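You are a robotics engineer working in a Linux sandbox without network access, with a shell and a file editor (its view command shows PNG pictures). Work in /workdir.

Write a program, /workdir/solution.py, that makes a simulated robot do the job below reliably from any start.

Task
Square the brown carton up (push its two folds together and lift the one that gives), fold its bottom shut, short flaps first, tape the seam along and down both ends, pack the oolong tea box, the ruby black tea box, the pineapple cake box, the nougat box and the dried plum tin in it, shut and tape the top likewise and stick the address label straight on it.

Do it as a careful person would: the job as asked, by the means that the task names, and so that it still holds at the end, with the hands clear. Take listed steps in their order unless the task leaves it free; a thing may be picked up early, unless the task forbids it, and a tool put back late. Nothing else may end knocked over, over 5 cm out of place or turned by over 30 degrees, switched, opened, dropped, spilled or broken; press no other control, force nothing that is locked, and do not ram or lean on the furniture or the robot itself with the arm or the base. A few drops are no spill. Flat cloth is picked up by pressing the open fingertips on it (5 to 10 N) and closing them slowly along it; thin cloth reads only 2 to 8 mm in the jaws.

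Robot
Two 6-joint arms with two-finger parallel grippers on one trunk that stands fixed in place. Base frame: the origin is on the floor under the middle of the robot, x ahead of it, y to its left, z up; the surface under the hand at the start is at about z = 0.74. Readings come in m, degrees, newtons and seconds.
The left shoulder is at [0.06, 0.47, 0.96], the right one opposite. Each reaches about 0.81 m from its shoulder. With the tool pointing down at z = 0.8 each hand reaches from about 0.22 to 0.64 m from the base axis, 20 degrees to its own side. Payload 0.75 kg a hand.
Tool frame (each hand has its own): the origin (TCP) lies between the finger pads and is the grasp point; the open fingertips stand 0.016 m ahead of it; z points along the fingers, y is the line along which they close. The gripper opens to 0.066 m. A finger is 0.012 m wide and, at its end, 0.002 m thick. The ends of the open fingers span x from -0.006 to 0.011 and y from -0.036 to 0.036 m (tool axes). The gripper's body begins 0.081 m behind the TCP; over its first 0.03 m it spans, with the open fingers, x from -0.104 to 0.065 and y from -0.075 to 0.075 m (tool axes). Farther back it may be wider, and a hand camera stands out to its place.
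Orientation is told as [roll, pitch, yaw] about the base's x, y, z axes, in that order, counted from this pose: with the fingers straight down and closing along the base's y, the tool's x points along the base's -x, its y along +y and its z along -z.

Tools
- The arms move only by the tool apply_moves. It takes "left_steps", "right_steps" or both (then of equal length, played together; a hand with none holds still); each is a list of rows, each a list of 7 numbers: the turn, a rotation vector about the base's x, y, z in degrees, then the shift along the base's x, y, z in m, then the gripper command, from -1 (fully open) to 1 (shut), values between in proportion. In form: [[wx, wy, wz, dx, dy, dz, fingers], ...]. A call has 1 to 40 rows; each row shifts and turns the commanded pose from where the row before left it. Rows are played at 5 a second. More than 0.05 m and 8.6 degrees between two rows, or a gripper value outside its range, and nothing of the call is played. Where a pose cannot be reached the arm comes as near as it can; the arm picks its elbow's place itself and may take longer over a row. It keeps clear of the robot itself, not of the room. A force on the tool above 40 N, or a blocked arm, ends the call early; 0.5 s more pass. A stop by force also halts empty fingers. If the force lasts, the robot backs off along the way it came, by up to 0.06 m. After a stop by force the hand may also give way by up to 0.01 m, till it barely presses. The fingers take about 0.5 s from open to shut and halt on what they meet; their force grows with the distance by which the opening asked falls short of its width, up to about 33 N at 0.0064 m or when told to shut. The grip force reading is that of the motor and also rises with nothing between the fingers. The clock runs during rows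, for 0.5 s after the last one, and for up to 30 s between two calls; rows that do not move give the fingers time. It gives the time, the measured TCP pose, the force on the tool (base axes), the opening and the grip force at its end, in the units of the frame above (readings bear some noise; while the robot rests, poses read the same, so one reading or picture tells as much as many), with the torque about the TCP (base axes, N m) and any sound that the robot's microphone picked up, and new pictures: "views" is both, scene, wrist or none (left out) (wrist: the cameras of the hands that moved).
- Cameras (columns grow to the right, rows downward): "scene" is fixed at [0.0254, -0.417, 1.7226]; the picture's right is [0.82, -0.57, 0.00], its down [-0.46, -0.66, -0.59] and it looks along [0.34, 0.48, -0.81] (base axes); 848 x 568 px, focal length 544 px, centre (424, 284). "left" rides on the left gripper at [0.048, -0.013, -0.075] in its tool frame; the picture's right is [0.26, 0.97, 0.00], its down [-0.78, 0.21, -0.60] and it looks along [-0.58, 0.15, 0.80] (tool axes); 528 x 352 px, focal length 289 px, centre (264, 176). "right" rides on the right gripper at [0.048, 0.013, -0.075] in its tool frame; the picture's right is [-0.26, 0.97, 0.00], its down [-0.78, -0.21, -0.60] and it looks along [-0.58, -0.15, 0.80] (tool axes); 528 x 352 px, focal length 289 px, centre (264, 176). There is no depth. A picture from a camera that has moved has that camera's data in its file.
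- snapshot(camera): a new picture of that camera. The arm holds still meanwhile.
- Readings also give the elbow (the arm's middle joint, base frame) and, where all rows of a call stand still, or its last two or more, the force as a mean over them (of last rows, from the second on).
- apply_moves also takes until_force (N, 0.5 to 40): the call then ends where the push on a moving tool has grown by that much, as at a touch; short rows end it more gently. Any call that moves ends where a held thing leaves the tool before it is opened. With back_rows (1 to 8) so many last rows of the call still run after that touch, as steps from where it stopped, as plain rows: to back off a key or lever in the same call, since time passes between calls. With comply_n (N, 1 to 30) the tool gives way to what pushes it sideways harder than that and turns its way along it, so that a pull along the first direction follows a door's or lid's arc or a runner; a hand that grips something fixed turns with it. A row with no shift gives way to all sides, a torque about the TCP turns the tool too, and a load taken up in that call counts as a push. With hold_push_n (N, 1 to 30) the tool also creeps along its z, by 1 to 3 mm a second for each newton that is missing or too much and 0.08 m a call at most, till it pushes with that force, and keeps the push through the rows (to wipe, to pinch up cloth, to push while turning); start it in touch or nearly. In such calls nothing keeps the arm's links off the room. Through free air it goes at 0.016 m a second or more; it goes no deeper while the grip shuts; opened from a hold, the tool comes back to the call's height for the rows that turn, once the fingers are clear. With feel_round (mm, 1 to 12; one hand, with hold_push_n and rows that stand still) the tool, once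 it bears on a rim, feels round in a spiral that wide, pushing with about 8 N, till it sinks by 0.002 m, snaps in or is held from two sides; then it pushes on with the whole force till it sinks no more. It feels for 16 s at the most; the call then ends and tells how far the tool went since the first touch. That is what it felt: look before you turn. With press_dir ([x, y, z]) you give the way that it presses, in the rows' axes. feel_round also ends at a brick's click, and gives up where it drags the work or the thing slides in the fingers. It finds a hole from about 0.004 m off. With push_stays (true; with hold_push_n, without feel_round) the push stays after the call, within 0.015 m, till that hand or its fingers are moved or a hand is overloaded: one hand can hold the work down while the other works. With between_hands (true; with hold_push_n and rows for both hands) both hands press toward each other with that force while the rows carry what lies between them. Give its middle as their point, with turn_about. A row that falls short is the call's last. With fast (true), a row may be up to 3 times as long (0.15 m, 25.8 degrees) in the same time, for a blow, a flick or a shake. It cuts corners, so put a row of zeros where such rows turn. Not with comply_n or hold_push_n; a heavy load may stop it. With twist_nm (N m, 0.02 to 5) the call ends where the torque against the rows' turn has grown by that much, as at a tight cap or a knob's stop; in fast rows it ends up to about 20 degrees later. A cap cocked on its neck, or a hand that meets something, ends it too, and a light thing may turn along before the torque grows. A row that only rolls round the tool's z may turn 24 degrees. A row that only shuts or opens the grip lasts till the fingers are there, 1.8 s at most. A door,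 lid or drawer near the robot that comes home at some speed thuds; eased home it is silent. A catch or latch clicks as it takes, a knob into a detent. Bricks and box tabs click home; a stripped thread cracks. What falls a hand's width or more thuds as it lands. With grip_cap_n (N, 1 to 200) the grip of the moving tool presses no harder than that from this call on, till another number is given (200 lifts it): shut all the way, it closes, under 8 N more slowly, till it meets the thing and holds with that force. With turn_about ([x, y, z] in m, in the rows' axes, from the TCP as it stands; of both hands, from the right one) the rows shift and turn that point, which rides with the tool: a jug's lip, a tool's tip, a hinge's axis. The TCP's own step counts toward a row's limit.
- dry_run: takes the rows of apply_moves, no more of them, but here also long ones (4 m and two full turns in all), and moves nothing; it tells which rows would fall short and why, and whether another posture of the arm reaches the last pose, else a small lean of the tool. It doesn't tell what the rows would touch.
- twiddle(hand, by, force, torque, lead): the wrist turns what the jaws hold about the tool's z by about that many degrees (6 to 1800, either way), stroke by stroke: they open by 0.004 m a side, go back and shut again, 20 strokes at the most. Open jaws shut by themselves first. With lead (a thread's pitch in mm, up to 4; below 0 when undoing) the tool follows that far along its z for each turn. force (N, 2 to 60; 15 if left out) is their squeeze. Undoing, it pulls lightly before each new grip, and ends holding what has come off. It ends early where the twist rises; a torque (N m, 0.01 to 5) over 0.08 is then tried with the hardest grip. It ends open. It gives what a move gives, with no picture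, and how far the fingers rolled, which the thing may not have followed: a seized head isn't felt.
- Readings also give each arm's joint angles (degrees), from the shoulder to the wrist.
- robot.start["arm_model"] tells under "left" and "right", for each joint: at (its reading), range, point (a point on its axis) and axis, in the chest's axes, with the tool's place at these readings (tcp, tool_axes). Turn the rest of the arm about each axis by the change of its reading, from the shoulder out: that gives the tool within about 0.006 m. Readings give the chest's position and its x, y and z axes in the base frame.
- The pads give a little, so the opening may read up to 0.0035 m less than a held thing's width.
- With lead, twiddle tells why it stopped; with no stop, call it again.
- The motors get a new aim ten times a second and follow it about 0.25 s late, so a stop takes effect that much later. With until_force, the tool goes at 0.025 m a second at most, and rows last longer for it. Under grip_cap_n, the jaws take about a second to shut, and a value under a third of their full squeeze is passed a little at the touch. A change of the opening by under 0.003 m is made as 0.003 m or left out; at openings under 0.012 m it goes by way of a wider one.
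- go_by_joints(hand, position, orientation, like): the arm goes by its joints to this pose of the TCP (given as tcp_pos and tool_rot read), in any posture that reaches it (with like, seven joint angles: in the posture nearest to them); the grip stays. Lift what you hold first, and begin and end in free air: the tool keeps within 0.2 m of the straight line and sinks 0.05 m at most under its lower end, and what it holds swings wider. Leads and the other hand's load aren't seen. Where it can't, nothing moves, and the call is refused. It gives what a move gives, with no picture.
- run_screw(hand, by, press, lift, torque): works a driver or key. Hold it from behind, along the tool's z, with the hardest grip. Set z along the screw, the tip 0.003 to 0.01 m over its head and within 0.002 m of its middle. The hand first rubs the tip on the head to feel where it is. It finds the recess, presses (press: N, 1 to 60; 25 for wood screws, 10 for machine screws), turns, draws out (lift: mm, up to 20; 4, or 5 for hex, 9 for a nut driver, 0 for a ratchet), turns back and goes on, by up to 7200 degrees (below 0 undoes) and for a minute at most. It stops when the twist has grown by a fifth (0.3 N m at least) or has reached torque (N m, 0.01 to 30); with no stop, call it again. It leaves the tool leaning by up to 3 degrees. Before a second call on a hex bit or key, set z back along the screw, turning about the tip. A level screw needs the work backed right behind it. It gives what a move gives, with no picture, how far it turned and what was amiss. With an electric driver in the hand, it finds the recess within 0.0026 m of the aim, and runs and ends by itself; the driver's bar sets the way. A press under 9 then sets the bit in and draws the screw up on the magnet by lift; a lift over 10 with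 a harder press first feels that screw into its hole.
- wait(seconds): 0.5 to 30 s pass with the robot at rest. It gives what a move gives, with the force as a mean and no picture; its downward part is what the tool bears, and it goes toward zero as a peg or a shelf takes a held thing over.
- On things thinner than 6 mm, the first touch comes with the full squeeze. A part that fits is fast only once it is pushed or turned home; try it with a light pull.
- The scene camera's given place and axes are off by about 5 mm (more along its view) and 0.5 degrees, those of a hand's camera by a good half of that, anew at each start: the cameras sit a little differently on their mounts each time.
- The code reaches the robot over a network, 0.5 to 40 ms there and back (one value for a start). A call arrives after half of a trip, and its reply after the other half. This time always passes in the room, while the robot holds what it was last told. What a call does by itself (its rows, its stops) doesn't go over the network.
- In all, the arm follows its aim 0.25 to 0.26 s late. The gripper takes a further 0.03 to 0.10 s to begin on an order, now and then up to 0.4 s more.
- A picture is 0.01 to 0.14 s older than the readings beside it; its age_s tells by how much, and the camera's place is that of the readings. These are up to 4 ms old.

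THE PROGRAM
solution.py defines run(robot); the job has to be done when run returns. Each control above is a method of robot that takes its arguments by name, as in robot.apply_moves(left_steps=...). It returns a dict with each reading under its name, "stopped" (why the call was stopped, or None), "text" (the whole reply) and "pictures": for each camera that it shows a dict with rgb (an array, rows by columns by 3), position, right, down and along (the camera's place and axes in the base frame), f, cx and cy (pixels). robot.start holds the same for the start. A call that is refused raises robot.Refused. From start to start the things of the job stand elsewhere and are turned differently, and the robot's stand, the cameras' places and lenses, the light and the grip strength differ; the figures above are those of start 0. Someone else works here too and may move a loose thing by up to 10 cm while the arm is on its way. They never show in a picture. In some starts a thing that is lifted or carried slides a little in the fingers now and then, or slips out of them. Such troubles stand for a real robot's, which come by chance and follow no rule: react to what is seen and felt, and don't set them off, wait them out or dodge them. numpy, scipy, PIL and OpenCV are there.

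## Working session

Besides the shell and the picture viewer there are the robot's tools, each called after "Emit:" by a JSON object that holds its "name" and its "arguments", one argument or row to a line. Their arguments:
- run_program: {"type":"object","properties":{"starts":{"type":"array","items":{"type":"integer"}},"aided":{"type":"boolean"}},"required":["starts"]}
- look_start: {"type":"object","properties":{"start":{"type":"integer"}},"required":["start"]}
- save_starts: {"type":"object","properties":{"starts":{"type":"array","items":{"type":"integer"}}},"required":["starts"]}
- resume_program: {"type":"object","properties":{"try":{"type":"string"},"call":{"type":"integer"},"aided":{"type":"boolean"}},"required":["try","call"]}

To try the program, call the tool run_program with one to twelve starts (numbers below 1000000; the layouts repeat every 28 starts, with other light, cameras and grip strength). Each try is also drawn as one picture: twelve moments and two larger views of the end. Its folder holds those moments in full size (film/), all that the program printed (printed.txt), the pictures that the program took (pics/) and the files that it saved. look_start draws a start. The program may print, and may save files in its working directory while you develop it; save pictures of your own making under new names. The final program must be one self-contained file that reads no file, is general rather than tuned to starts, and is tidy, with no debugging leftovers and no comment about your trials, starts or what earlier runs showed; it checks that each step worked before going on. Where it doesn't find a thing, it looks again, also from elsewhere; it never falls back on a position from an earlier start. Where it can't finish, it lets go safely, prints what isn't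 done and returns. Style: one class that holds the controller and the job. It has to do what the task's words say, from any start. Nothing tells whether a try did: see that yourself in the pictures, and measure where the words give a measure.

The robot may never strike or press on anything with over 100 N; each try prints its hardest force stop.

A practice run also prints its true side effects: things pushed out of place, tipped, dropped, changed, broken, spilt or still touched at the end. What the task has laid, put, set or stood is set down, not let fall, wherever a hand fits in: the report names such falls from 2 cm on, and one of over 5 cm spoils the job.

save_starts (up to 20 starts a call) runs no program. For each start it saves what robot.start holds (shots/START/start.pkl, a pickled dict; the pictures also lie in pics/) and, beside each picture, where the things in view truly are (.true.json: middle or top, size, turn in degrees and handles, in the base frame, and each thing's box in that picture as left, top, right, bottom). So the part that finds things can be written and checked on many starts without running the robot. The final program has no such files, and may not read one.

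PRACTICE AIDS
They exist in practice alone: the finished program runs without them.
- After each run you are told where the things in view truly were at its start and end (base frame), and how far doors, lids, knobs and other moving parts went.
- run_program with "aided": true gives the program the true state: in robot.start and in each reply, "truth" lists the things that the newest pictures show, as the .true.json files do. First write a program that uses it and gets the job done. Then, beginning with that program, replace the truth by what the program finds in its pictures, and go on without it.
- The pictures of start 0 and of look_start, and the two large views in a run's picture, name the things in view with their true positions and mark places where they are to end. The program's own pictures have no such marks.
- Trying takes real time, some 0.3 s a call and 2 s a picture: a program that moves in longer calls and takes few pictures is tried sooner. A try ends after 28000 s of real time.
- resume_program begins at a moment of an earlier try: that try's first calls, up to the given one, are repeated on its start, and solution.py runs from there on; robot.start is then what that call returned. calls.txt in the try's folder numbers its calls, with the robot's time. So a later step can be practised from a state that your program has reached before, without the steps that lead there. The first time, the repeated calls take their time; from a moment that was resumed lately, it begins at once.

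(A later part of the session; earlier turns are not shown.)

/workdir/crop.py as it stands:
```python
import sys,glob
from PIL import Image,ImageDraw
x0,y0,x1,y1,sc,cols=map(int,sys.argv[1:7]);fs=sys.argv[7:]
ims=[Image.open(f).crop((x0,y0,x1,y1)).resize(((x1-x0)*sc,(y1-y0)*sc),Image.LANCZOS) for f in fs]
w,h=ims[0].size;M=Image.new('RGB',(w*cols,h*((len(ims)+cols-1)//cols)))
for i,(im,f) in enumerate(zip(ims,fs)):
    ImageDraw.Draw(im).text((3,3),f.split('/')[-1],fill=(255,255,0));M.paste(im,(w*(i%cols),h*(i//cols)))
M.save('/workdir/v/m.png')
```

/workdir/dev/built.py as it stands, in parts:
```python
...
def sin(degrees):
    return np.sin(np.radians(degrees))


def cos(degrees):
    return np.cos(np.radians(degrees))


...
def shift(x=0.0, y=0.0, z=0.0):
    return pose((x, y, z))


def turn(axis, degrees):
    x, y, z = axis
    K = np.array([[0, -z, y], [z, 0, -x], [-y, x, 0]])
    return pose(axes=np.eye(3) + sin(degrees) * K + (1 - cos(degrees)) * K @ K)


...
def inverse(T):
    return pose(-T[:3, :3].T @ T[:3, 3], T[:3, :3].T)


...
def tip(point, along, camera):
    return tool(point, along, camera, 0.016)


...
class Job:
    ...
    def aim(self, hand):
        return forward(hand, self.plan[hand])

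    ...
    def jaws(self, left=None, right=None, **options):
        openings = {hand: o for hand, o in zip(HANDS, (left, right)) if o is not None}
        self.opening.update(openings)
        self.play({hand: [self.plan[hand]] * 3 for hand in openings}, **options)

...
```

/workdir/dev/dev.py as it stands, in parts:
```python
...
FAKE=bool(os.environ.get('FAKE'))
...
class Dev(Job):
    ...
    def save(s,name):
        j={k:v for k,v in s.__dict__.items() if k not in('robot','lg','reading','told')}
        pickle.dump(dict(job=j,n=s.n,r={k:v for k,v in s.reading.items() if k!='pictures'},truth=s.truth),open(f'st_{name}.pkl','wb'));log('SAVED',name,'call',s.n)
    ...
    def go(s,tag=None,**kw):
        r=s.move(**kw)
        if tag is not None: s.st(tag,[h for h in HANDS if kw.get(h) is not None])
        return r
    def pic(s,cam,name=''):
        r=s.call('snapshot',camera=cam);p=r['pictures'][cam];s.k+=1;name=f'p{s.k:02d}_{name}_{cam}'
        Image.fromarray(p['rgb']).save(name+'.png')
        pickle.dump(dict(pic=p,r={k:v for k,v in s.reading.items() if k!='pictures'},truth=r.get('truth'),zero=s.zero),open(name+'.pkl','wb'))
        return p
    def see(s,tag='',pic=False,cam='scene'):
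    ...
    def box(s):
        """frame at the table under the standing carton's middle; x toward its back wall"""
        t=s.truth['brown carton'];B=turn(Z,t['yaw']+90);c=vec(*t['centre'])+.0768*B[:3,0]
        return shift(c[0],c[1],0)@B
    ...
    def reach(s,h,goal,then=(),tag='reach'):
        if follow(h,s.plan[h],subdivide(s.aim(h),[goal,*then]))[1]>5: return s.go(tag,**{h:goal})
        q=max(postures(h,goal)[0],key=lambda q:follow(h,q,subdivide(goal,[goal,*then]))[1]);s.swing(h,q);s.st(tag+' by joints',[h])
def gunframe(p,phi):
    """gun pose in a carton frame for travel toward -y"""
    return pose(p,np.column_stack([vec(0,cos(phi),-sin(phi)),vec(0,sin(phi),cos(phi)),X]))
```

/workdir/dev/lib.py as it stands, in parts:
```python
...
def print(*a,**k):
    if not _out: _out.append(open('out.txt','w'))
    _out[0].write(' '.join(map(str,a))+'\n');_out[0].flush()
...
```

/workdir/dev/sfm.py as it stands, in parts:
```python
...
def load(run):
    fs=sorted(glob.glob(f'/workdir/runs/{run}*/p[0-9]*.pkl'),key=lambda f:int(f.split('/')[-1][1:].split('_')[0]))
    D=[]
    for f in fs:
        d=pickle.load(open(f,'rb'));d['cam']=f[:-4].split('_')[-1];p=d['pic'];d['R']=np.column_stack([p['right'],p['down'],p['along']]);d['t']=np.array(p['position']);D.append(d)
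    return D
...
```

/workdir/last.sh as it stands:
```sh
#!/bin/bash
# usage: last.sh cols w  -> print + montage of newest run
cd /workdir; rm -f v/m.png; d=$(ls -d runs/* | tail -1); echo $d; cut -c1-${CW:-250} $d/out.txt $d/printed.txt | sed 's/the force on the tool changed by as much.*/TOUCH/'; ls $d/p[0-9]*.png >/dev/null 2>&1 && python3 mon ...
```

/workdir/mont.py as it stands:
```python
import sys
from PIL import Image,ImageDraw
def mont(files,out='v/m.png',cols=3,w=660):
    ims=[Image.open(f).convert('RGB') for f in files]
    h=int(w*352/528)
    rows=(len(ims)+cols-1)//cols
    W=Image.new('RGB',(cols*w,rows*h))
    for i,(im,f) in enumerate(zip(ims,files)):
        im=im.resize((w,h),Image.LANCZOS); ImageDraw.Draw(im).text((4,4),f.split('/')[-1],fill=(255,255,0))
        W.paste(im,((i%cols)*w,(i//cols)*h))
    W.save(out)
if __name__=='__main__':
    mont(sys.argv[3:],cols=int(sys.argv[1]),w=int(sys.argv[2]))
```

View /workdir/v/c.png

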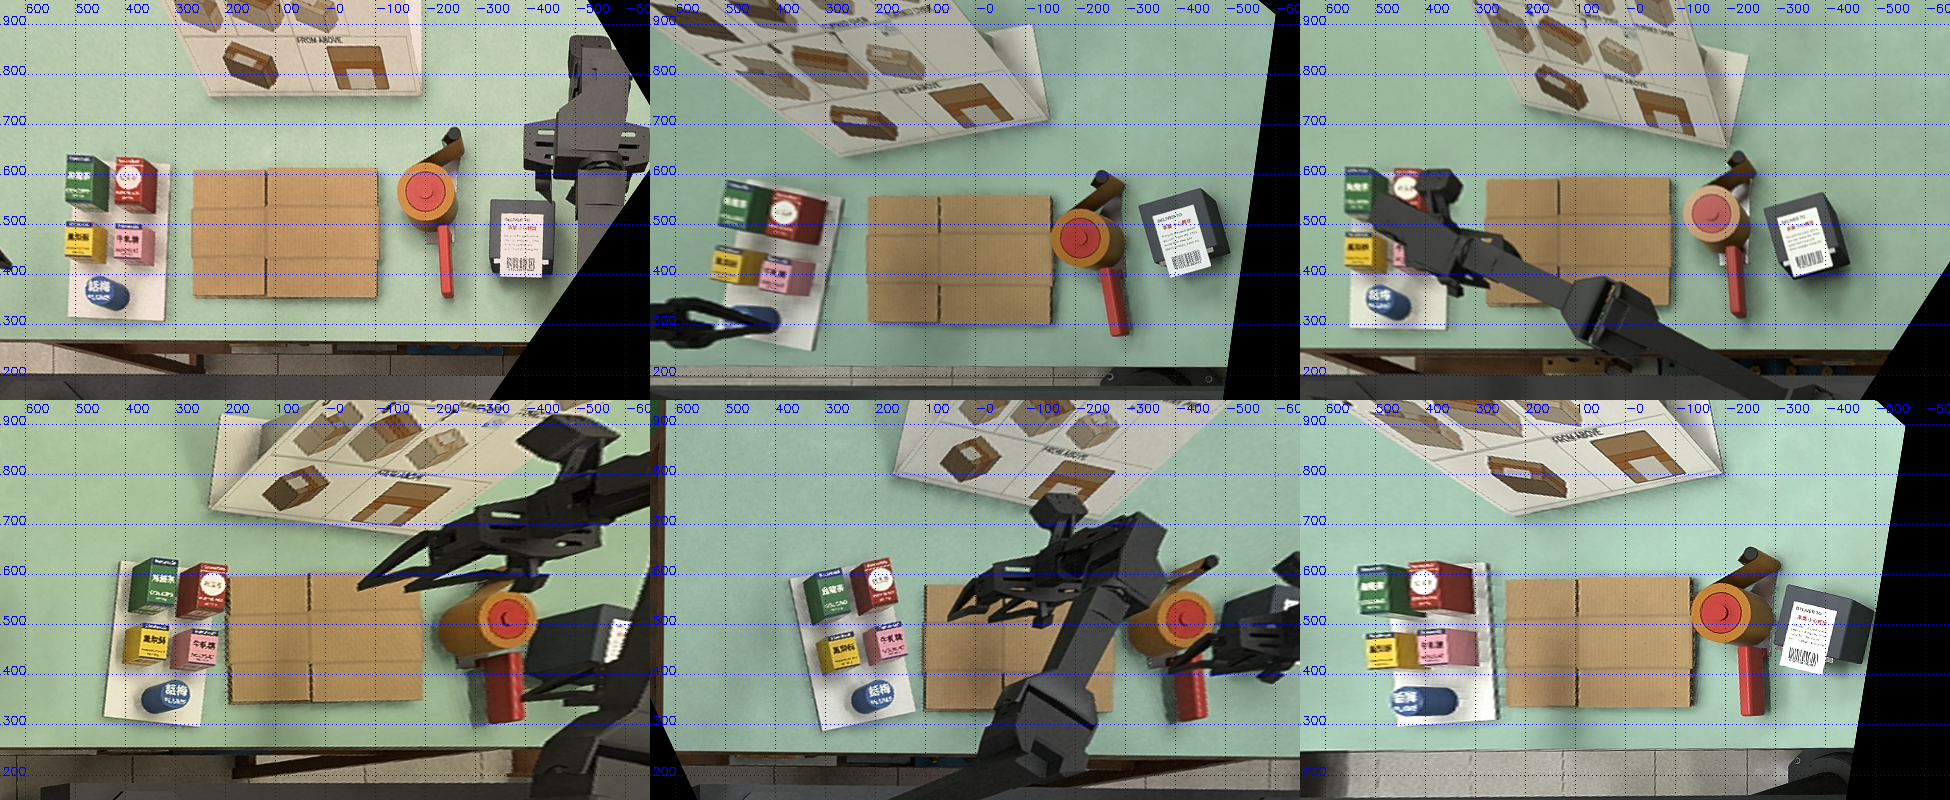

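```bash
cd /workdir && cat > solution.py <<'E'
import sys; sys.path.insert(0,'/workdir/dev')
from dev import *
def run(robot):
    b=Dev(robot,'037_start0/st_touch');b.see();B=b.B
    def slip(g,p):
        w=g[:3,2];p0=np.degrees(np.arcsin(g[1,0]));a=turn(w,1)@g
        return turn(w,(p-p0)*np.sign(a[1,0]-g[1,0]))@g
    g0=slip(b.gin,0);H=.9185;R=.012;L=.1135
    G=lambda y,z,phi,p:b.B@gunframe((0,y,z),phi)@inverse(slip(g0,p))
    b.go('tack',right=[G(0,H+R-.018,50,0),G(-.03,H+R-.018,50,0)],speed=.03);b.see()
    b.go('snap',right=[G(-.035,H+.03,50,0),G(-.15,H+.06,50,0)],speed=.06);b.see()
    b.go('drag',left=shift(x=-.01,y=-.085)@b.aim('left'),speed=.04);b.see()
    b.go('lift',left=shift(z=.07)@b.aim('left'),speed=.05);b.see(pic=True);b.save('tacked')
    B=b.B=b.box()
    hold=lambda z:B@tip((-.055,.06,z),(cos(35)*cos(35),-sin(35)*cos(35),-sin(35)),-Z)
    b.opening['left']=0
    b.reach('left',hold(H+.04));b.go('hold',left=hold(H-.006),speed=.03);b.see(pic=True);b.save('hold')
    g0=slip(b.gin,0)
    b.go('over',right=[G(0,H+.05,50,0),G(L+.05,H+.04,60,0),G(L+.05,H+.0,80,0),G(L+.045,H-.04,85,0)]);b.see(pic=True)
    b.go('in',right=G(L+R-.012,H-.04,85,6.5),speed=.02,spin=5);b.see()
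    b.go('up',right=G(L+R-.012,H-.002,85,6.5),speed=.02);b.see(pic=True)
    b.go('corner',right=[G(L+R-.008,H+.01,75,6.5),G(L-.005,H+R+.002,55,6.5)],speed=.02,spin=15);b.see()
    b.go('press',right=G(L-.012,H+R-.01,55,6.5),speed=.02);b.see()
    b.go('top',right=G(0,H+R-.011,45,6.5),speed=.04);b.see(pic=True)
    b.go('top',right=G(-L-.01,H+R-.011,35,6.5),speed=.04);b.see();b.save('top')
    b.go('corner',right=[G(-L-R-.012,H+R-.011,35,6.5),G(-L-R-.008,H-.012,35,6.5)],speed=.03);b.see()
    b.go('wall',right=[G(-L-R+.004,H-.012,35,6.5),G(-L-R+.012,H-.015,35,-6.5)],speed=.02,spin=6);b.see()
    b.go('down',right=G(-L-R+.012,H-.045,35,-6.5),speed=.02);b.see(pic=True);b.save('down')
    for phi in (48,56,64):
        b.go(f'phi{phi}',right=G(-L-R+.010,H-.045,phi,-6.5),spin=10);b.see()
    b.go('back',right=G(-L-R+.0,H-.045,40,-6.5),spin=15)
    b.go('lift',left=shift(-.03,.05,.06)@b.aim('left'),speed=.08)
    b.go('push',right=G(-L-R+.15,H-.045,40,-6.5),speed=.04);b.see(pic=True)
    b.go('away',right=G(-L-R+.02,H-.02,40,-6.5),speed=.06);b.see(pic=True);b.pic('left');b.save('free')
E
python3 dev/fake.py 037 231 
```

```text
[233] 385s tack r:(371,-224,1117) q(24,-12,102,33,63,22) m63 
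[235] 385s snap r:(367,-341,1187) q(0,-16,93,39,88,10) m38 
[237] 385s drag l:(381,-82,943) q(-49,38,83,97,-38,-75) m32 
[239] 385s lift l:(377,-80,1039) q(-49,32,79,109,-40,-90) m38 
SAVED tacked call 240
[241] 385s reach by joints l:(319,8,986) q(-70,14,107,73,28,-92) m56 
[242] 385s hold l:(318,6,923) q(-70,19,110,88,27,-108) m51 
SAVED hold call 243Traceback (most recent call last):
  File "/workdir/dev/fake.py", line 38, in <module>
    try: solution.run(Fake(r,truth))
         ~~~~~~~~~~~~^^^^^^^^^^^^^^^
  File "/workdir/solution.py", line 19, in run
    b.go('over',right=[G(0,H+.05,50,0),G(L+.05,H+.04,60,0),G(L+.05,H+.0,80,0),G(L+.045,H-.04,85,0)]);b.see(pic=True)
    ~~~~^^^^^^^^^^^^^^^^^^^^^^^^^^^^^^^^^^^^^^^^^^^^^^^^^^^^^^^^^^^^^^^^^^^^^^^^^^^^^^^^^^^^^^^^^^^^
  File "/workdir/dev/dev.py", line 37, in go
    r=s.move(**kw)
  File "/workdir/dev/built.py", line 236, in move
    raise Trouble(f"the {hand} hand cannot reach")
built.Trouble: the right hand cannot reach
```

```bash
cd /workdir && python3 - <<'E'
s=open('solution.py').read()
s=s.replace("b.go('tack',right=[G(0,H+R-.018,50,0),G(-.03,H+R-.018,50,0)],speed=.03);b.see()",
"""g1=turn(Y,17)@g0
    b.go('tack',right=[G(0,H+R-.014,50,0)],speed=.03);g0=g1
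    b.go('tack',right=[G(0,H+R-.014,50,0),G(0,H+R-.010,50,6.5),G(-.03,H+R-.010,50,6.5)],speed=.03,spin=10);b.see()""")
s=s.replace("G(-.035,H+.03,50,0),G(-.15,H+.06,50,0)","G(-.035,H+.03,50,6.5),G(-.15,H+.06,50,6.5)")
s=s.replace("shift(x=-.01,y=-.085)","shift(x=-.04,y=-.085)")
s=s.replace("    B=b.B=b.box()\n","    B=b.B=shift(.345,-.14,0) if FAKE else b.box()\n")
s=s.replace("    g0=slip(b.gin,0)\n    b.go('over',right=[G(0,H+.05,50,0),G(L+.05,H+.04,60,0),G(L+.05,H+.0,80,0),G(L+.045,H-.04,85,0)]);b.see(pic=True)",
"""    if not FAKE: g0=slip(b.gin,0)
    b.go('over',right=[G(0,H+.05,45,6.5),G(L+.035,H+.04,45,6.5),G(L+.03,H,50,6.5),G(L+.025,H-.02,68,6.5),G(L+.02,H-.037,80,6.5)]);b.see(pic=True)""")
s=s.replace("H-.04,85,6.5","H-.037,82,6.5").replace("G(L+R-.012,H-.002,85,6.5)","G(L+R-.012,H-.005,72,6.5)").replace("H+.01,75,6.5","H+.008,60,6.5").replace("H+R+.002,55","H+R+.002,50").replace("H+R-.01,55","H+R-.01,50")
open('solution.py','w').write(s)
E
python3 - <<'E'
import sys;sys.path.insert(0,'/workdir/dev')
from dev import *
g=pickle.load(open('/workdir/runs/037_start0/st_touch.pkl','rb'))['job']['gin']
for a in (0,17):
    Gi=turn(Y,a)@g;print(np.degrees(np.arctan2(-Gi[0,0],Gi[2,0])),Gi[:3,3])
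E
python3 dev/fake.py 037 231
```

```text
-10.908497438130835 [ 0.0394 -0.0336  0.2368]
-27.90849743813084 [ 0.1069 -0.0336  0.2149]
[233] 385s tack r:(377,-191,1110) q(29,-9,98,30,61,27) m65 
[234] 385s tack r:(372,-225,1123) q(35,-18,107,8,49,42) m71 
[236] 385s snap r:(368,-342,1186) q(9,-26,102,25,69,17) m57 
[238] 385s drag l:(351,-82,943) q(-51,35,89,92,-35,-70) m35 
[240] 385s lift l:(347,-80,1038) q(-51,28,85,106,-37,-88) m42 
SAVED tacked call 241
[242] 385s reach by joints l:(277,-71,992) q(-79,25,89,64,40,-86) m45 
[243] 385s hold l:(277,-74,924) q(-79,29,92,72,37,-97) m41 
SAVED hold call 244
[245] 385s over r:(342,-17,1121) q(67,29,41,-24,95,62) m11 
[247] 385s in r:(342,-38,1135) q(67,27,43,-25,96,61) m15 
[249] 385s up r:(340,-77,1158) q(63,11,63,-20,83,64) m43 
[251] 385s corner r:(340,-165,1137) q(49,-15,102,-2,51,57) m75 
[253] 385s press r:(341,-171,1125) q(48,-16,105,-1,48,56) m73 
[255] 385s top r:(340,-288,1107) q(21,-31,121,27,51,21) m57 
[257] 385s top r:(346,-442,1080) q(-30,-27,128,55,79,-29) m47 
SAVED top call 258
[259] 385s corner r:(345,-450,1061) q(-32,-25,129,56,80,-32) m46 
[261] 385s wall r:(344,-431,1059) q(-33,-23,134,66,83,-35) m43 
[263] 385s down r:(345,-432,1028) q(-33,-20,138,67,80,-41) m40 
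SAVED down call 264
[265] 385s phi48 r:(344,-391,1073) q(-17,-30,132,56,69,-22) m46 
[267] 385s phi56 r:(343,-362,1091) q(-3,-33,127,43,61,-6) m51 
[269] 385s phi64 r:(346,-330,1099) q(13,-32,121,26,57,13) m57 
[271] 385s back r:(344,-428,1044) q(-30,-24,135,63,78,-36) m43 
[272] 385s lift l:(248,-21,1000) q(-82,15,102,67,41,-93) m55 
[273] 385s push r:(347,-276,1049) q(13,-29,139,69,41,-16) m39 
[275] 385s away r:(346,-410,1072) q(-25,-27,133,63,77,-28) m45 
SAVED free call 277
```

Emit:
{"name": "resume_program", "arguments": {
  "try": "037_start0",
  "call": 231,
  "aided": true
}}

```text
start 0: the program crashed; ended at 404 s after 13 calls; force stops 0; side effects: parcel front bottom is still touched; parcel gun is still touched; picture: runs/041_start0/film.png
truly, at the start (base frame, m): brown carton middle [0.47, 0.155, 0.742], turned -90.0 degrees; oolong tea box middle [0.555, 0.452, 0.766], turned -92.0 degrees; brown carton inside top [0.425, 0.155, 0.818], turned -90.0 degrees; ruby black tea box middle [0.551, 0.358, 0.766], turned -92.0 degrees; pineapple cake box middle [0.442, 0.456, 0.764], turned -92.0 degrees; nougat box middle [0.438, 0.362, 0.764], turned -92.0 degrees; dried plum tin middle [0.343, 0.413, 0.766], turned -92.0 degrees; address label middle [0.419, -0.387, 0.815], turned -91.0 degrees; label feeder middle [0.445, -0.388, 0.777], turned -91.0 degrees; white parts board middle [0.455, 0.409, 0.743], turned -92.0 degrees; brown carton left bottom flap middle [0.385, 0.19, 0.748], turned to 0.0 degrees (shut 90.0, open 0.0); brown carton front bottom flap middle [0.381, 0.155, 0.742], turned to 0.0 degrees (shut 90.0, open 0.0); brown carton left wall middle [0.47, 0.19, 0.748], turned to 2.0 degrees (shut 90.0,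 open 0.0); red tape gun middle [0.492, -0.218, 0.769], turned 3.0 degrees; brown carton left top flap middle [0.555, 0.19, 0.748], turned to 0.0 degrees (shut 90.0, open 0.0); brown carton front top flap middle [0.559, 0.155, 0.742], turned to 0.0 degrees (shut 90.0, open 0.0)
truly, at the end (base frame, m): brown carton middle [0.259, -0.073, 0.866], turned -78.0 degrees; oolong tea box middle [0.555, 0.452, 0.766], turned -92.0 degrees; brown carton inside top [0.334, -0.058, 0.911], turned -78.0 degrees; ruby black tea box middle [0.551, 0.358, 0.766], turned -92.0 degrees; pineapple cake box middle [0.442, 0.456, 0.764], turned -92.0 degrees; nougat box middle [0.438, 0.362, 0.764], turned -92.0 degrees; dried plum tin middle [0.343, 0.413, 0.766], turned -92.0 degrees; address label middle [0.419, -0.387, 0.815], turned -91.0 degrees; brown carton left bottom flap middle [0.319, 0.014, 0.913], turned to 90.0 degrees (shut 90.0, open 0.0); brown carton front bottom flap middle [0.296, -0.066, 0.917], turned to 90.3 degrees (shut 90.0, open 0.0); brown carton back bottom flap middle [0.38, -0.05, 0.94], turned to 52.8 degrees (shut 90.0, open 0.0); brown carton left wall middle [0.312, 0.051, 0.866], turned to 89.6 degrees (shut 90.0, open 0.0); brown carton right bottom flap middle [0.349, -0.131, 0.913], turned to 90.0 degrees (shut 90.0, open 0.0); brown carton back wall middle [0.41, -0.044, 0.866], turned to 90.4 degrees (shut 90.0, open 0.0); red tape gun middle [0.405, -0.278, 1.121], turned 60.0 degrees; brown carton right wall middle [0.357, -0.168, 0.866], turned to 89.6 degrees (shut 90.0, open 0.0)
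truly, parts that move: brown carton left bottom flap turns from 90 (shut) to 0 (open) degrees: 0 at the start, 0 to 90 on the way, 90 at the end; brown carton front bottom flap turns from 90 (shut) to 0 (open) degrees: 0 at the start, 0 to 90.3 on the way, 90.3 at the end; brown carton left wall turns from 90 (shut) to 0 (open) degrees: 2 at the start, 2 to 90 on the way, 89.6 at the end; brown carton left top flap turns from 90 (shut) to 0 (open) degrees: 0 at the start, 0 to 0 on the way, 0 at the end; brown carton front top flap turns from 90 (shut) to 0 (open) degrees: 0 at the start, 0 to 1.4 on the way, 1.3 at the end; brown carton back bottom flap turns from 90 (shut) to 0 (open) degrees: 90.3 at the start, 52.8 to 90.3 on the way, 52.8 at the end; brown carton back wall turns from 90 (shut) to 0 (open) degrees: 90 at the start, 90 to 90.4 on the way, 90.4 at the end; brown carton right bottom flap turns from 90 (shut) to 0 (open) degrees: 90 at the start, 87.2 to 90 on the way, 90 at the end
Traceback (most recent call last):
  File "solution.py", line 21, in run
    b.go('over',right=[G(0,H+.05,45,6.5),G(L+.035,H+.04,45,6.5),G(L+.03,H,50,6.5),G(L+.025,H-.02,68,6.5),G(L+.02,H-.037,80,6.5)]);b.see(pic=True)
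    ~~~~^^^^^^^^^^^^^^^^^^^^^^^^^^^^^^^^^^^^^^^^^^^^^^^^^^^^^^^^^^^^^^^^^^^^^^^^^^^^^^^^^^^^^^^^^^^^^^^^^^^^^^^^^^^^^^^^^^^^^^^^^
  File "/workdir/dev/dev.py", line 37, in go
    r=s.move(**kw)
  File "/workdir/dev/built.py", line 236, in move
    raise Trouble(f"the {hand} hand cannot reach")
built.Trouble: the right hand cannot reach
```

```bash
cd /workdir && ./last.sh 3 620 ; d=$(ls -d runs/* | tail -1); python3 crop.py 340 220 700 520 2 3 $d/p*scene.png; python3 -c "
from PIL import Image
i=Image.open('/workdir/v/m.png');i.resize((i.width*3//4,i.height*3//4),Image.LANCZOS).save('/workdir/v/m.png')"
```

```text
runs/041_start0
       carton(307,-60,866,-92,90) Kbf=90 fbf=90 lbf=90 rbf=90 GUN (1,6,930) phi=49 bank=-0 skew=1 | b=-11 p=-0.6 in(39,-33,237)
  [233] !! heard: rip
[233] 386s tack r:(371,-192,1129) e(-1,2,8) r(2,0,-1) F(1,-1,7) w22 
[234] 391s tack r:(369,-222,1132) e(-2,2,7) r(2,-1,0) F(3,3,3) w22 
       GUN (71,-45,934) phi=52 bank=15 skew=9 | b=-11 p=2.3 in(39,-21,238)
  [236] !! heard: snap
[236] 394s snap r:(367,-343,1184) e(-1,1,1) r(0,0,1) F(1,1,-7) w22 
       GUN (69,-180,976) phi=56 bank=14 skew=8 | b=-12 p=-0.3 in(40,-32,237)
[238] 397s drag l:(356,-72,938) e(9,1,25) r(-2,-1,1) F(-1,10,15) w66 
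       carton(302,-88,866,-89,90) GUN (69,-180,978) phi=56 bank=14 skew=8 | b=-12 p=-0.1 in(40,-31,238)
  [240] !! heard: rip
[240] 399s lift l:(347,-73,983) e(0,0,0) r(0,0,0) F(0,1,-3) w66 
       carton(302,-90,866,-89,90) Kbf=53 fbf=53 lbf=87 rbf=87 GUN (71,-183,978) phi=57 bank=15 skew=7 | b=-12 p=-0.9 in(39,-35,237)
SAVED tacked call 241
[242] 402s reach by joints l:(312,-23,971) e(0,-1,3) r(0,0,0) F(2,-6,0) w66 
[243] 404s hold l:(313,-27,938) e(1,-4,17) r(-1,-1,0) F(1,-2,12) w0 
       carton(259,-73,866,-78,90) fbf=90 lbf=90 rbf=90 GUN (67,-159,980) phi=57 bank=15 skew=10 | b=-12 p=-0.6 in(38,-34,237)
SAVED hold call 244
Traceback (most recent call last):
  File "solution.py", line 21, in run
    b.go('over',right=[G(0,H+.05,45,6.5),G(L+.035,H+.04,45,6.5),G(L+.03,H,50,6.5),G(L+.025,H-.02,68,6.5),G(L+.02,H-.037,80,6.5)]);b.see(pic=True)
    ~~~~^^^^^^^^^^^^^^^^^^^^^^^^^^^^^^^^^^^^^^^^^^^^^^^^^^^^^^^^^^^^^^^^^^^^^^^^^^^^^^^^^^^^^^^^^^^^^^^^^^^^^^^^^^^^^^^^^^^^^^^^^
  File "/workdir/dev/dev.py", line 37, in go
    r=s.move(**kw)
  File "/workdir/dev/built.py", line 236, in move
    raise Trouble(f"the {hand} hand cannot reach")
built.Trouble: the right hand cannot reach
```

View /workdir/v/m.png

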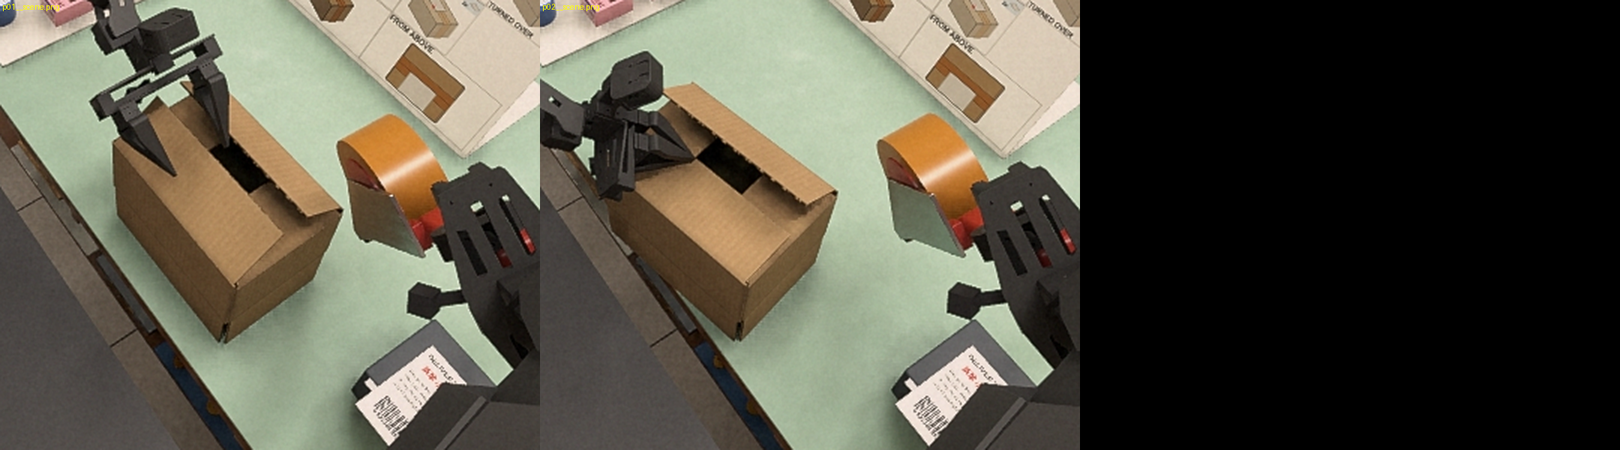

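```bash
cd /workdir && cat > solution.py <<'E'
import sys; sys.path.insert(0,'/workdir/dev')
from dev import *
def run(robot):
    b=Dev(robot,'037_start0/st_touch');b.see();B=b.B
    def slip(g,p):
        w=g[:3,2];p0=np.degrees(np.arcsin(g[1,0]));a=turn(w,1)@g
        return turn(w,(p-p0)*np.sign(a[1,0]-g[1,0]))@g
    g0=slip(b.gin,0);H=.9185;R=.012;L=.1135
    G=lambda y,z,phi,p:b.B@gunframe((0,y,z),phi)@inverse(slip(g0,p))
    b.go('up',right=[G(0,H+.05,50,0),G(-.22,H+.04,70,0),G(-.22,H,85,0)]);b.see()
    A=b.aim('right')
    for a in (15,25,35,42):
        b.go(f'tilt{a}',right=A@turn(Y,-a),spin=20);b.see()
    g0=turn(Y,17)@g0 if FAKE else slip(b.gin,0)
    b.go('over',right=[G(-.22,H+.05,70,0),G(.005,H+.04,50,0)]);b.see()
    if not FAKE: g0=slip(b.gin,0)
    b.save('over')
    b.go('tack',right=[G(.005,H+.025,50,0),G(.005,H+R-.015,50,0),G(-.085,H+R-.015,50,0)],speed=.04);b.see()
    b.go('snap',right=[G(-.09,H+.03,50,0),G(-.23,H+.06,50,0)],speed=.06);b.see()
    b.go('lift',left=shift(z=.07)@b.aim('left'),speed=.05);b.see(pic=True)
    push=lambda y,z:B@tip((0,y,z),(0,-cos(35),-sin(35)),-Z)
    b.go('behind',left=[push(L+.025,.97),push(L+.02,.87)],right=shift(y=-.08)@b.aim('right'))
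    b.go('push',left=[shift(-.015,-.11)@push(L+.02,.87)],speed=.04);b.see()
    b.go('off',left=[shift(y=.02)@b.aim('left'),shift(y=.03,z=.1)@b.aim('left')]);b.see(pic=True);b.save('pushed')
    B=b.B=shift(.365,-.15,0) if FAKE else b.box()
    hold=lambda z:B@tip((-.055,.06,z),(cos(35)*cos(35),-sin(35)*cos(35),-sin(35)),-Z)
    b.jaws(left=0)
    b.reach('left',hold(H+.05));b.go('hold',left=hold(H-.006),speed=.03);b.see();b.save('hold')
    b.go('over',right=[G(0,H+.05,45,0),G(L+.035,H+.04,45,0),G(L+.032,H,50,0),G(L+.03,H-.037,68,0)]);b.see(pic=True)
    b.go('in',right=G(L+R-.012,H-.037,82,6.5),speed=.02,spin=5);b.see(pic=True)
    b.go('up',right=G(L+R-.012,H-.005,72,6.5),speed=.02);b.see()
    b.go('corner',right=[G(L+R-.008,H+.008,60,6.5),G(L-.005,H+R+.002,50,6.5)],speed=.02,spin=15);b.see()
    b.go('press',right=G(L-.012,H+R-.01,50,6.5),speed=.02);b.see()
    b.go('top',right=G(0,H+R-.011,45,6.5),speed=.04);b.see(pic=True)
    b.go('top',right=G(-L-.01,H+R-.011,35,6.5),speed=.04);b.see();b.save('top')
    b.go('corner',right=[G(-L-R-.012,H+R-.011,35,6.5),G(-L-R-.008,H-.012,35,6.5)],speed=.03);b.see()
    b.go('wall',right=[G(-L-R+.004,H-.012,35,6.5),G(-L-R+.012,H-.015,35,-6.5)],speed=.02,spin=6);b.see()
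    b.go('down',right=G(-L-R+.012,H-.045,35,-6.5),speed=.02);b.see(pic=True);b.save('down')
    for phi in (48,56,64):
        b.go(f'phi{phi}',right=G(-L-R+.010,H-.045,phi,-6.5),spin=10);b.see()
    b.go('back',right=G(-L-R+.0,H-.045,40,-6.5),spin=15)
    b.go('lift',left=shift(-.03,.05,.06)@b.aim('left'),speed=.08)
    b.go('push',right=G(-L-R+.13,H-.045,40,-6.5),speed=.04);b.see()
    b.go('away',right=G(-L-R-.0,H-.02,40,-6.5),speed=.06);b.see(pic=True);b.save('free')
E
python3 dev/fake.py 037 231 | grep -v SAVED | awk '{print $3,$NF}' | tr '\n' ' '
```

```text
up m30 tilt15 m45 tilt25 m53 tilt35 m61 tilt42 m65 over m77 tack m62 snap m45 lift m48 behind m34 push m35 off m48 reach m43 hold m38 over m63 in m15 up m44 corner m75 press m74 top m59 top m47 corner m47 wall m44 down m44 phi48 m49 phi56 m54 phi64 m59 back m47 lift m53 push m41 away m46 
```

Emit:
{"name": "resume_program", "arguments": {
  "try": "037_start0",
  "call": 231,
  "aided": true
}}

```text
start 0: the program ran to its end; ended at 472 s after 60 calls; force stops 0; side effects: parcel gun is still touched; picture: runs/042_start0/film.png
truly, at the start (base frame, m): brown carton middle [0.47, 0.155, 0.742], turned -90.0 degrees; oolong tea box middle [0.555, 0.452, 0.766], turned -92.0 degrees; brown carton inside top [0.425, 0.155, 0.818], turned -90.0 degrees; ruby black tea box middle [0.551, 0.358, 0.766], turned -92.0 degrees; pineapple cake box middle [0.442, 0.456, 0.764], turned -92.0 degrees; nougat box middle [0.438, 0.362, 0.764], turned -92.0 degrees; dried plum tin middle [0.343, 0.413, 0.766], turned -92.0 degrees; address label middle [0.419, -0.387, 0.815], turned -91.0 degrees; label feeder middle [0.445, -0.388, 0.777], turned -91.0 degrees; white parts board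 middle [0.455, 0.409, 0.743], turned -92.0 degrees; brown carton left bottom flap middle [0.385, 0.19, 0.748], turned to 0.0 degrees (shut 90.0, open 0.0); brown carton front bottom flap middle [0.381, 0.155, 0.742], turned to 0.0 degrees (shut 90.0, open 0.0); brown carton left wall middle [0.47, 0.19, 0.748], turned to 2.0 degrees (shut 90.0, open 0.0); red tape gun middle [0.492, -0.218, 0.769], turned 3.0 degrees; brown carton left top flap middle [0.555, 0.19, 0.748], turned to 0.0 degrees (shut 90.0, open 0.0); brown carton front top flap middle [0.559, 0.155, 0.742], turned to 0.0 degrees (shut 90.0, open 0.0)
truly, at the end (base frame, m): brown carton middle [0.32, -0.013, 0.866], turned -92.0 degrees; oolong tea box middle [0.555, 0.452, 0.766], turned -92.0 degrees; brown carton inside top [0.396, -0.016, 0.911], turned -92.0 degrees; ruby black tea box middle [0.551, 0.358, 0.766], turned -92.0 degrees; pineapple cake box middle [0.442, 0.456, 0.764], turned -92.0 degrees; nougat box middle [0.438, 0.362, 0.764], turned -92.0 degrees; dried plum tin middle [0.343, 0.413, 0.766], turned -92.0 degrees; address label middle [0.419, -0.387, 0.815], turned -91.0 degrees; brown carton front bottom flap middle [0.358, -0.015, 0.917], turned to 90.3 degrees (shut 90.0, open 0.0); red tape gun middle [0.38, -0.351, 1.027], turned 89.0 degrees; brown carton right bottom flap middle [0.394, -0.09, 0.913], turned to 90.0 degrees (shut 90.0, open 0.0); brown carton left bottom flap middle [0.399, 0.058, 0.913], turned to 90.0 degrees (shut 90.0, open 0.0); brown carton back bottom flap middle [0.435, -0.017, 0.917], turned to 90.2 degrees (shut 90.0, open 0.0); brown carton right wall middle [0.393, -0.128, 0.866], turned to 90.0 degrees (shut 90.0, open 0.0); brown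 carton left wall middle [0.4, 0.096, 0.866], turned to 90.0 degrees (shut 90.0, open 0.0); brown carton front top flap middle [0.32, -0.013, 0.778], turned to 1.4 degrees (shut 90.0, open 0.0)
truly, parts that move: brown carton left bottom flap turns from 90 (shut) to 0 (open) degrees: 0 at the start, 0 to 90 on the way, 90 at the end; brown carton front bottom flap turns from 90 (shut) to 0 (open) degrees: 0 at the start, 0 to 90.3 on the way, 90.3 at the end; brown carton left wall turns from 90 (shut) to 0 (open) degrees: 2 at the start, 2 to 90 on the way, 90 at the end; brown carton left top flap turns from 90 (shut) to 0 (open) degrees: 0 at the start, 0 to 0 on the way, 0 at the end; brown carton front top flap turns from 90 (shut) to 0 (open) degrees: 0 at the start, 0 to 1.9 on the way, 1.4 at the end; brown carton back bottom flap turns from 90 (shut) to 0 (open) degrees: 90.3 at the start, 90.2 to 90.3 on the way, 90.2 at the end; brown carton back wall turns from 90 (shut) to 0 (open) degrees: 90 at the start, 90 to 90 on the way, 90 at the end; brown carton right bottom flap turns from 90 (shut) to 0 (open) degrees: 90 at the start, 90 to 90 on the way, 90 at the end
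```

```bash
cd /workdir && ./last.sh 3 620 ; d=$(ls -d runs/* | tail -1); python3 crop.py 340 220 700 520 2 4 $d/p*scene.png; python3 -c "
from PIL import Image
i=Image.open('/workdir/v/m.png');i.resize((i.width*2//3,i.height*2//3),Image.LANCZOS).save('/workdir/v/m.png')"
```

```text
runs/042_start0
       carton(307,-60,866,-92,90) Kbf=90 fbf=90 lbf=90 rbf=90 GUN (1,6,930) phi=49 bank=-0 skew=1 | b=-11 p=-0.6 in(39,-33,237)
[233] 388s up r:(367,-273,1163) e(-3,0,2) r(1,0,0) F(-5,-3,-8) w22 
       GUN (-1,-220,922) phi=85 bank=-0 skew=-2 | b=-11 p=-0.8 in(37,-33,237)
[235] 390s tilt15 r:(369,-271,1160) e(-1,2,-1) r(0,1,1) F(4,3,-1) w22 
       GUN (62,-219,929) phi=85 bank=15 skew=-2 | b=-10 p=-0.7 in(35,-32,237)
[237] 391s tilt25 r:(369,-271,1158) e(-1,2,-2) r(0,0,1) F(4,3,-1) w22 
       GUN (102,-219,943) phi=85 bank=25 skew=-1 | b=-11 p=-0.4 in(35,-31,237)
[239] 392s tilt35 r:(369,-270,1158) e(-1,2,-3) r(0,1,0) F(3,4,0) w22 
       GUN (125,-219,957) phi=85 bank=32 skew=3 | b=-13 p=-0.3 in(48,-30,235)
[241] 393s tilt42 r:(370,-270,1157) e(0,2,-4) r(0,1,0) F(4,4,-2) w22 
       GUN (127,-220,957) phi=85 bank=32 skew=1 | b=-20 p=-0.2 in(74,-30,228)
[243] 396s over r:(370,-189,1159) e(-1,0,-1) r(0,0,0) F(0,0,-2) w22 
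       GUN (-25,0,951) phi=51 bank=-5 skew=-3 | b=-26 p=-1.2 in(97,-35,221)
SAVED over call 244
  [245] !! heard: rip, rip
[245] 400s tack r:(363,-276,1128) e(-3,3,8) r(2,0,-1) F(4,2,2) w22 
       GUN (0,-73,930) phi=47 bank=0 skew=0 | b=-26 p=0.9 in(97,-28,222)
  [247] !! heard: rip, snap
[247] 404s snap r:(360,-425,1184) e(-2,-1,1) r(0,-1,0) F(-3,2,-8) w22 
       GUN (4,-234,979) phi=50 bank=1 skew=-1 | b=-26 p=-0.8 in(93,-35,221)
[249] 406s lift l:(383,10,983) e(-3,-1,1) r(0,0,-1) F(0,0,-2) w66 
       GUN (5,-233,980) phi=50 bank=1 skew=-1 | b=-26 p=-0.5 in(94,-34,222)
[251] 408s behind l:(388,84,879) e(-1,0,0) r(0,0,0) F(2,0,2) w66 r:(360,-504,1187) e(-2,0,3) r(0,-1,0) F(-2,3,-8) w22 
[252] 412s push l:(373,-25,880) e(-1,1,1) r(0,0,0) F(-4,5,2) w66 
       carton(305,-148,866,-91,90) GUN (8,-313,982) phi=50 bank=1 skew=-0 | b=-26 p=-0.4 in(93,-34,222)
[254] 413s off l:(374,3,980) e(0,-1,1) r(0,0,0) F(0,0,-3) w66 
       GUN (8,-313,982) phi=50 bank=1 skew=-0 | b=-26 p=-0.4 in(93,-34,222)
SAVED pushed call 255
[257] 417s reach by joints l:(317,-81,977) e(0,-1,-1) r(0,0,0) F(-1,6,0) w0 
[258] 420s hold l:(317,-84,939) e(0,-3,17) r(-2,-1,-1) F(1,-3,12) w0 
       GUN (3,-227,982) phi=50 bank=1 skew=1 | b=-26 p=-0.4 in(93,-34,222)
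SAVED hold call 259
[260] 425s over r:(372,-68,1114) e(-2,0,-3) r(0,0,0) F(-4,-5,-7) w22 
       GUN (-1,139,878) phi=69 bank=1 skew=-1 | b=-26 p=-1.0 in(97,-33,221)
  [262] !! heard: rip
[262] 430s in r:(368,-32,1125) e(-6,8,0) r(2,0,0) F(-3,-4,-10) w23 
       GUN (-5,124,880) phi=81 bank=1 skew=-2 | b=-25 p=5.3 in(96,-7,225)
  [264] !! heard: rip, rip
[264] 433s up r:(368,-73,1148) e(-6,8,-4) r(1,1,0) F(5,12,0) w23 
       GUN (-9,124,908) phi=72 bank=0 skew=-1 | b=-25 p=5.6 in(98,-7,225)
[266] 439s corner r:(370,-171,1140) e(-2,2,3) r(1,0,0) F(4,4,2) w22 
       GUN (0,106,930) phi=51 bank=1 skew=-1 | b=-26 p=4.1 in(98,-14,225)
  [268] !! heard: rip
[268] 440s press r:(368,-178,1137) e(-4,2,12) r(3,-1,-1) F(3,3,6) w22 
       GUN (-1,103,930) phi=50 bank=1 skew=-0 | b=-26 p=3.7 in(100,-16,224)
  [270] !! heard: rip, rip, rip
[270] 444s top r:(366,-295,1122) e(-4,3,11) r(3,-1,-1) F(3,3,4) w22 
       GUN (2,6,930) phi=44 bank=1 skew=-0 | b=-26 p=4.7 in(98,-12,225)
  [272] !! heard: rip, rip, rip
[272] 448s top r:(365,-454,1087) e(-2,-1,4) r(0,-1,0) F(-2,2,-6) w22 
       GUN (5,-155,892) phi=45 bank=-0 skew=1 | b=-26 p=-3.8 in(94,-49,223)
SAVED top call 273
[274] 450s corner r:(365,-463,1072) e(-1,0,2) r(0,-1,0) F(0,-1,-3) w22 
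       GUN (5,-166,875) phi=46 bank=-0 skew=1 | b=-26 p=-4.3 in(93,-50,223)
  [276] !! heard: rip
[276] 454s wall r:(365,-448,1068) e(-2,-5,1) r(-1,-2,0) F(1,-4,-2) w23 
       carton(318,-146,866,-84,90) GUN (7,-120,899) phi=36 bank=-0 skew=1 | b=-26 p=-6.4 in(94,-59,220)
[278] 456s down r:(366,-449,1039) e(-2,-5,2) r(0,-2,0) F(1,-4,-1) w23 
       carton(321,-146,866,-83,90) GUN (5,-118,872) phi=35 bank=-0 skew=1 | b=-26 p=-6.6 in(95,-59,220)
SAVED down call 279
  [280] !! heard: snap
[280] 458s phi48 r:(367,-408,1074) e(-1,-4,0) r(-1,-2,0) F(0,-4,-6) w23 
       GUN (7,-120,871) phi=48 bank=1 skew=1 | b=-26 p=-6.4 in(93,-58,221)
[282] 459s phi56 r:(368,-380,1092) e(-1,-5,1) r(-1,-2,0) F(1,-5,-5) w23 
       GUN (8,-124,870) phi=57 bank=1 skew=1 | b=-26 p=-6.6 in(94,-58,221)
[284] 461s phi64 r:(370,-350,1105) e(1,-7,1) r(-2,-2,1) F(-4,-7,-5) w23 
       GUN (8,-128,871) phi=66 bank=1 skew=1 | b=-26 p=-6.7 in(94,-58,220)
[286] 463s back r:(367,-441,1053) e(-1,-1,1) r(0,-1,0) F(0,1,-2) w23 
[287] 465s lift l:(287,-31,981) e(0,-1,-1) r(0,0,0) F(3,-4,-2) w0 
[288] 469s push r:(369,-311,1052) e(0,-1,0) r(0,-1,0) F(-1,-1,-5) w23 
       carton(320,-14,866,-92,90) GUN (1,6,872) phi=40 bank=-1 skew=1 | b=-26 p=-6.4 in(96,-58,220)
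[290] 472s away r:(364,-443,1078) e(-3,-3,1) r(0,-1,0) F(-3,3,-5) w23 
       GUN (2,-126,898) phi=40 bank=-0 skew=0 | b=-26 p=-6.2 in(94,-57,221)
SAVED free call 291
```

View /workdir/v/m.png

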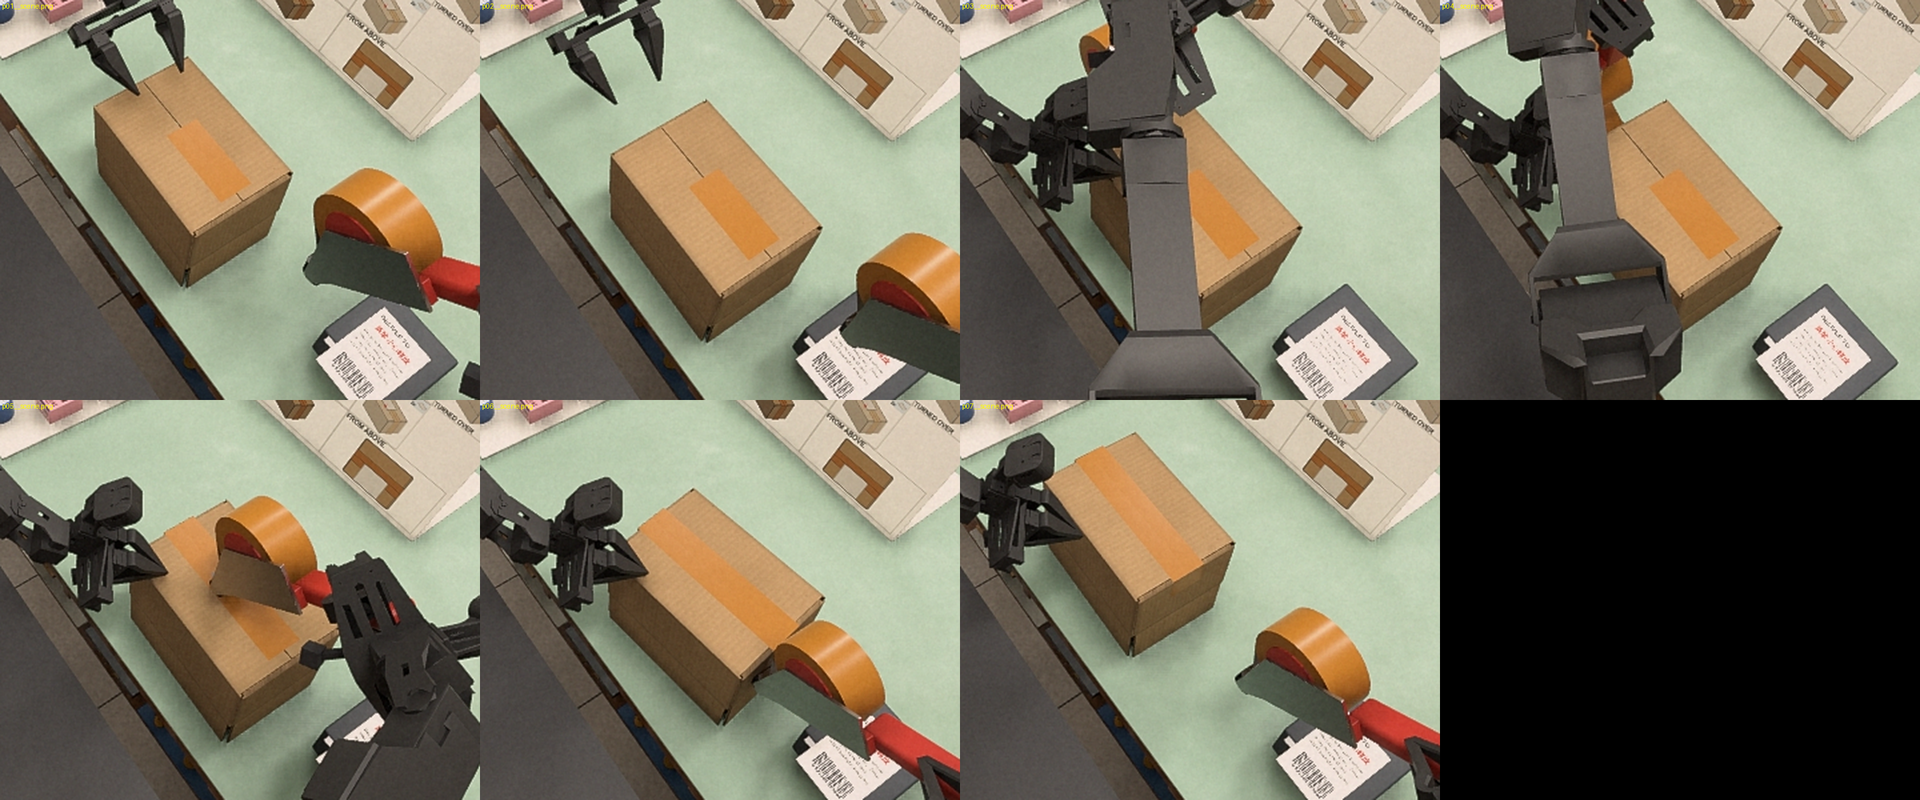

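```bash
cd /workdir && ls runs/042_start0/film; python3 - <<'E'
from PIL import Image
import numpy as np,glob
f=Image.open('runs/042_start0/film.png');print(f.size)
a=Image.open('runs/042_start0/p07__scene.png').crop((400,230,570,430)).resize((850,1000),Image.LANCZOS)
a=Image.fromarray((255*(np.array(a)/255)**.6).astype(np.uint8))
w,h=f.size
b=f.crop((0,h-int(w/2*568/848)-10,w,h))
m=Image.new('RGB',(850+b.width,max(1000,b.height)));m.paste(a,(0,0));m.paste(b,(850,0));m.resize((m.width*3//4,m.height*3//4),Image.LANCZOS).save('v/c.png')
E
```

```text
00_385s.png
01_388s.png
02_391s.png
03_396s.png
04_406s.png
05_420s.png
06_430s.png
07_440s.png
08_450s.png
09_458s.png
10_461s.png
11_472s.png
(1280, 1000)
```

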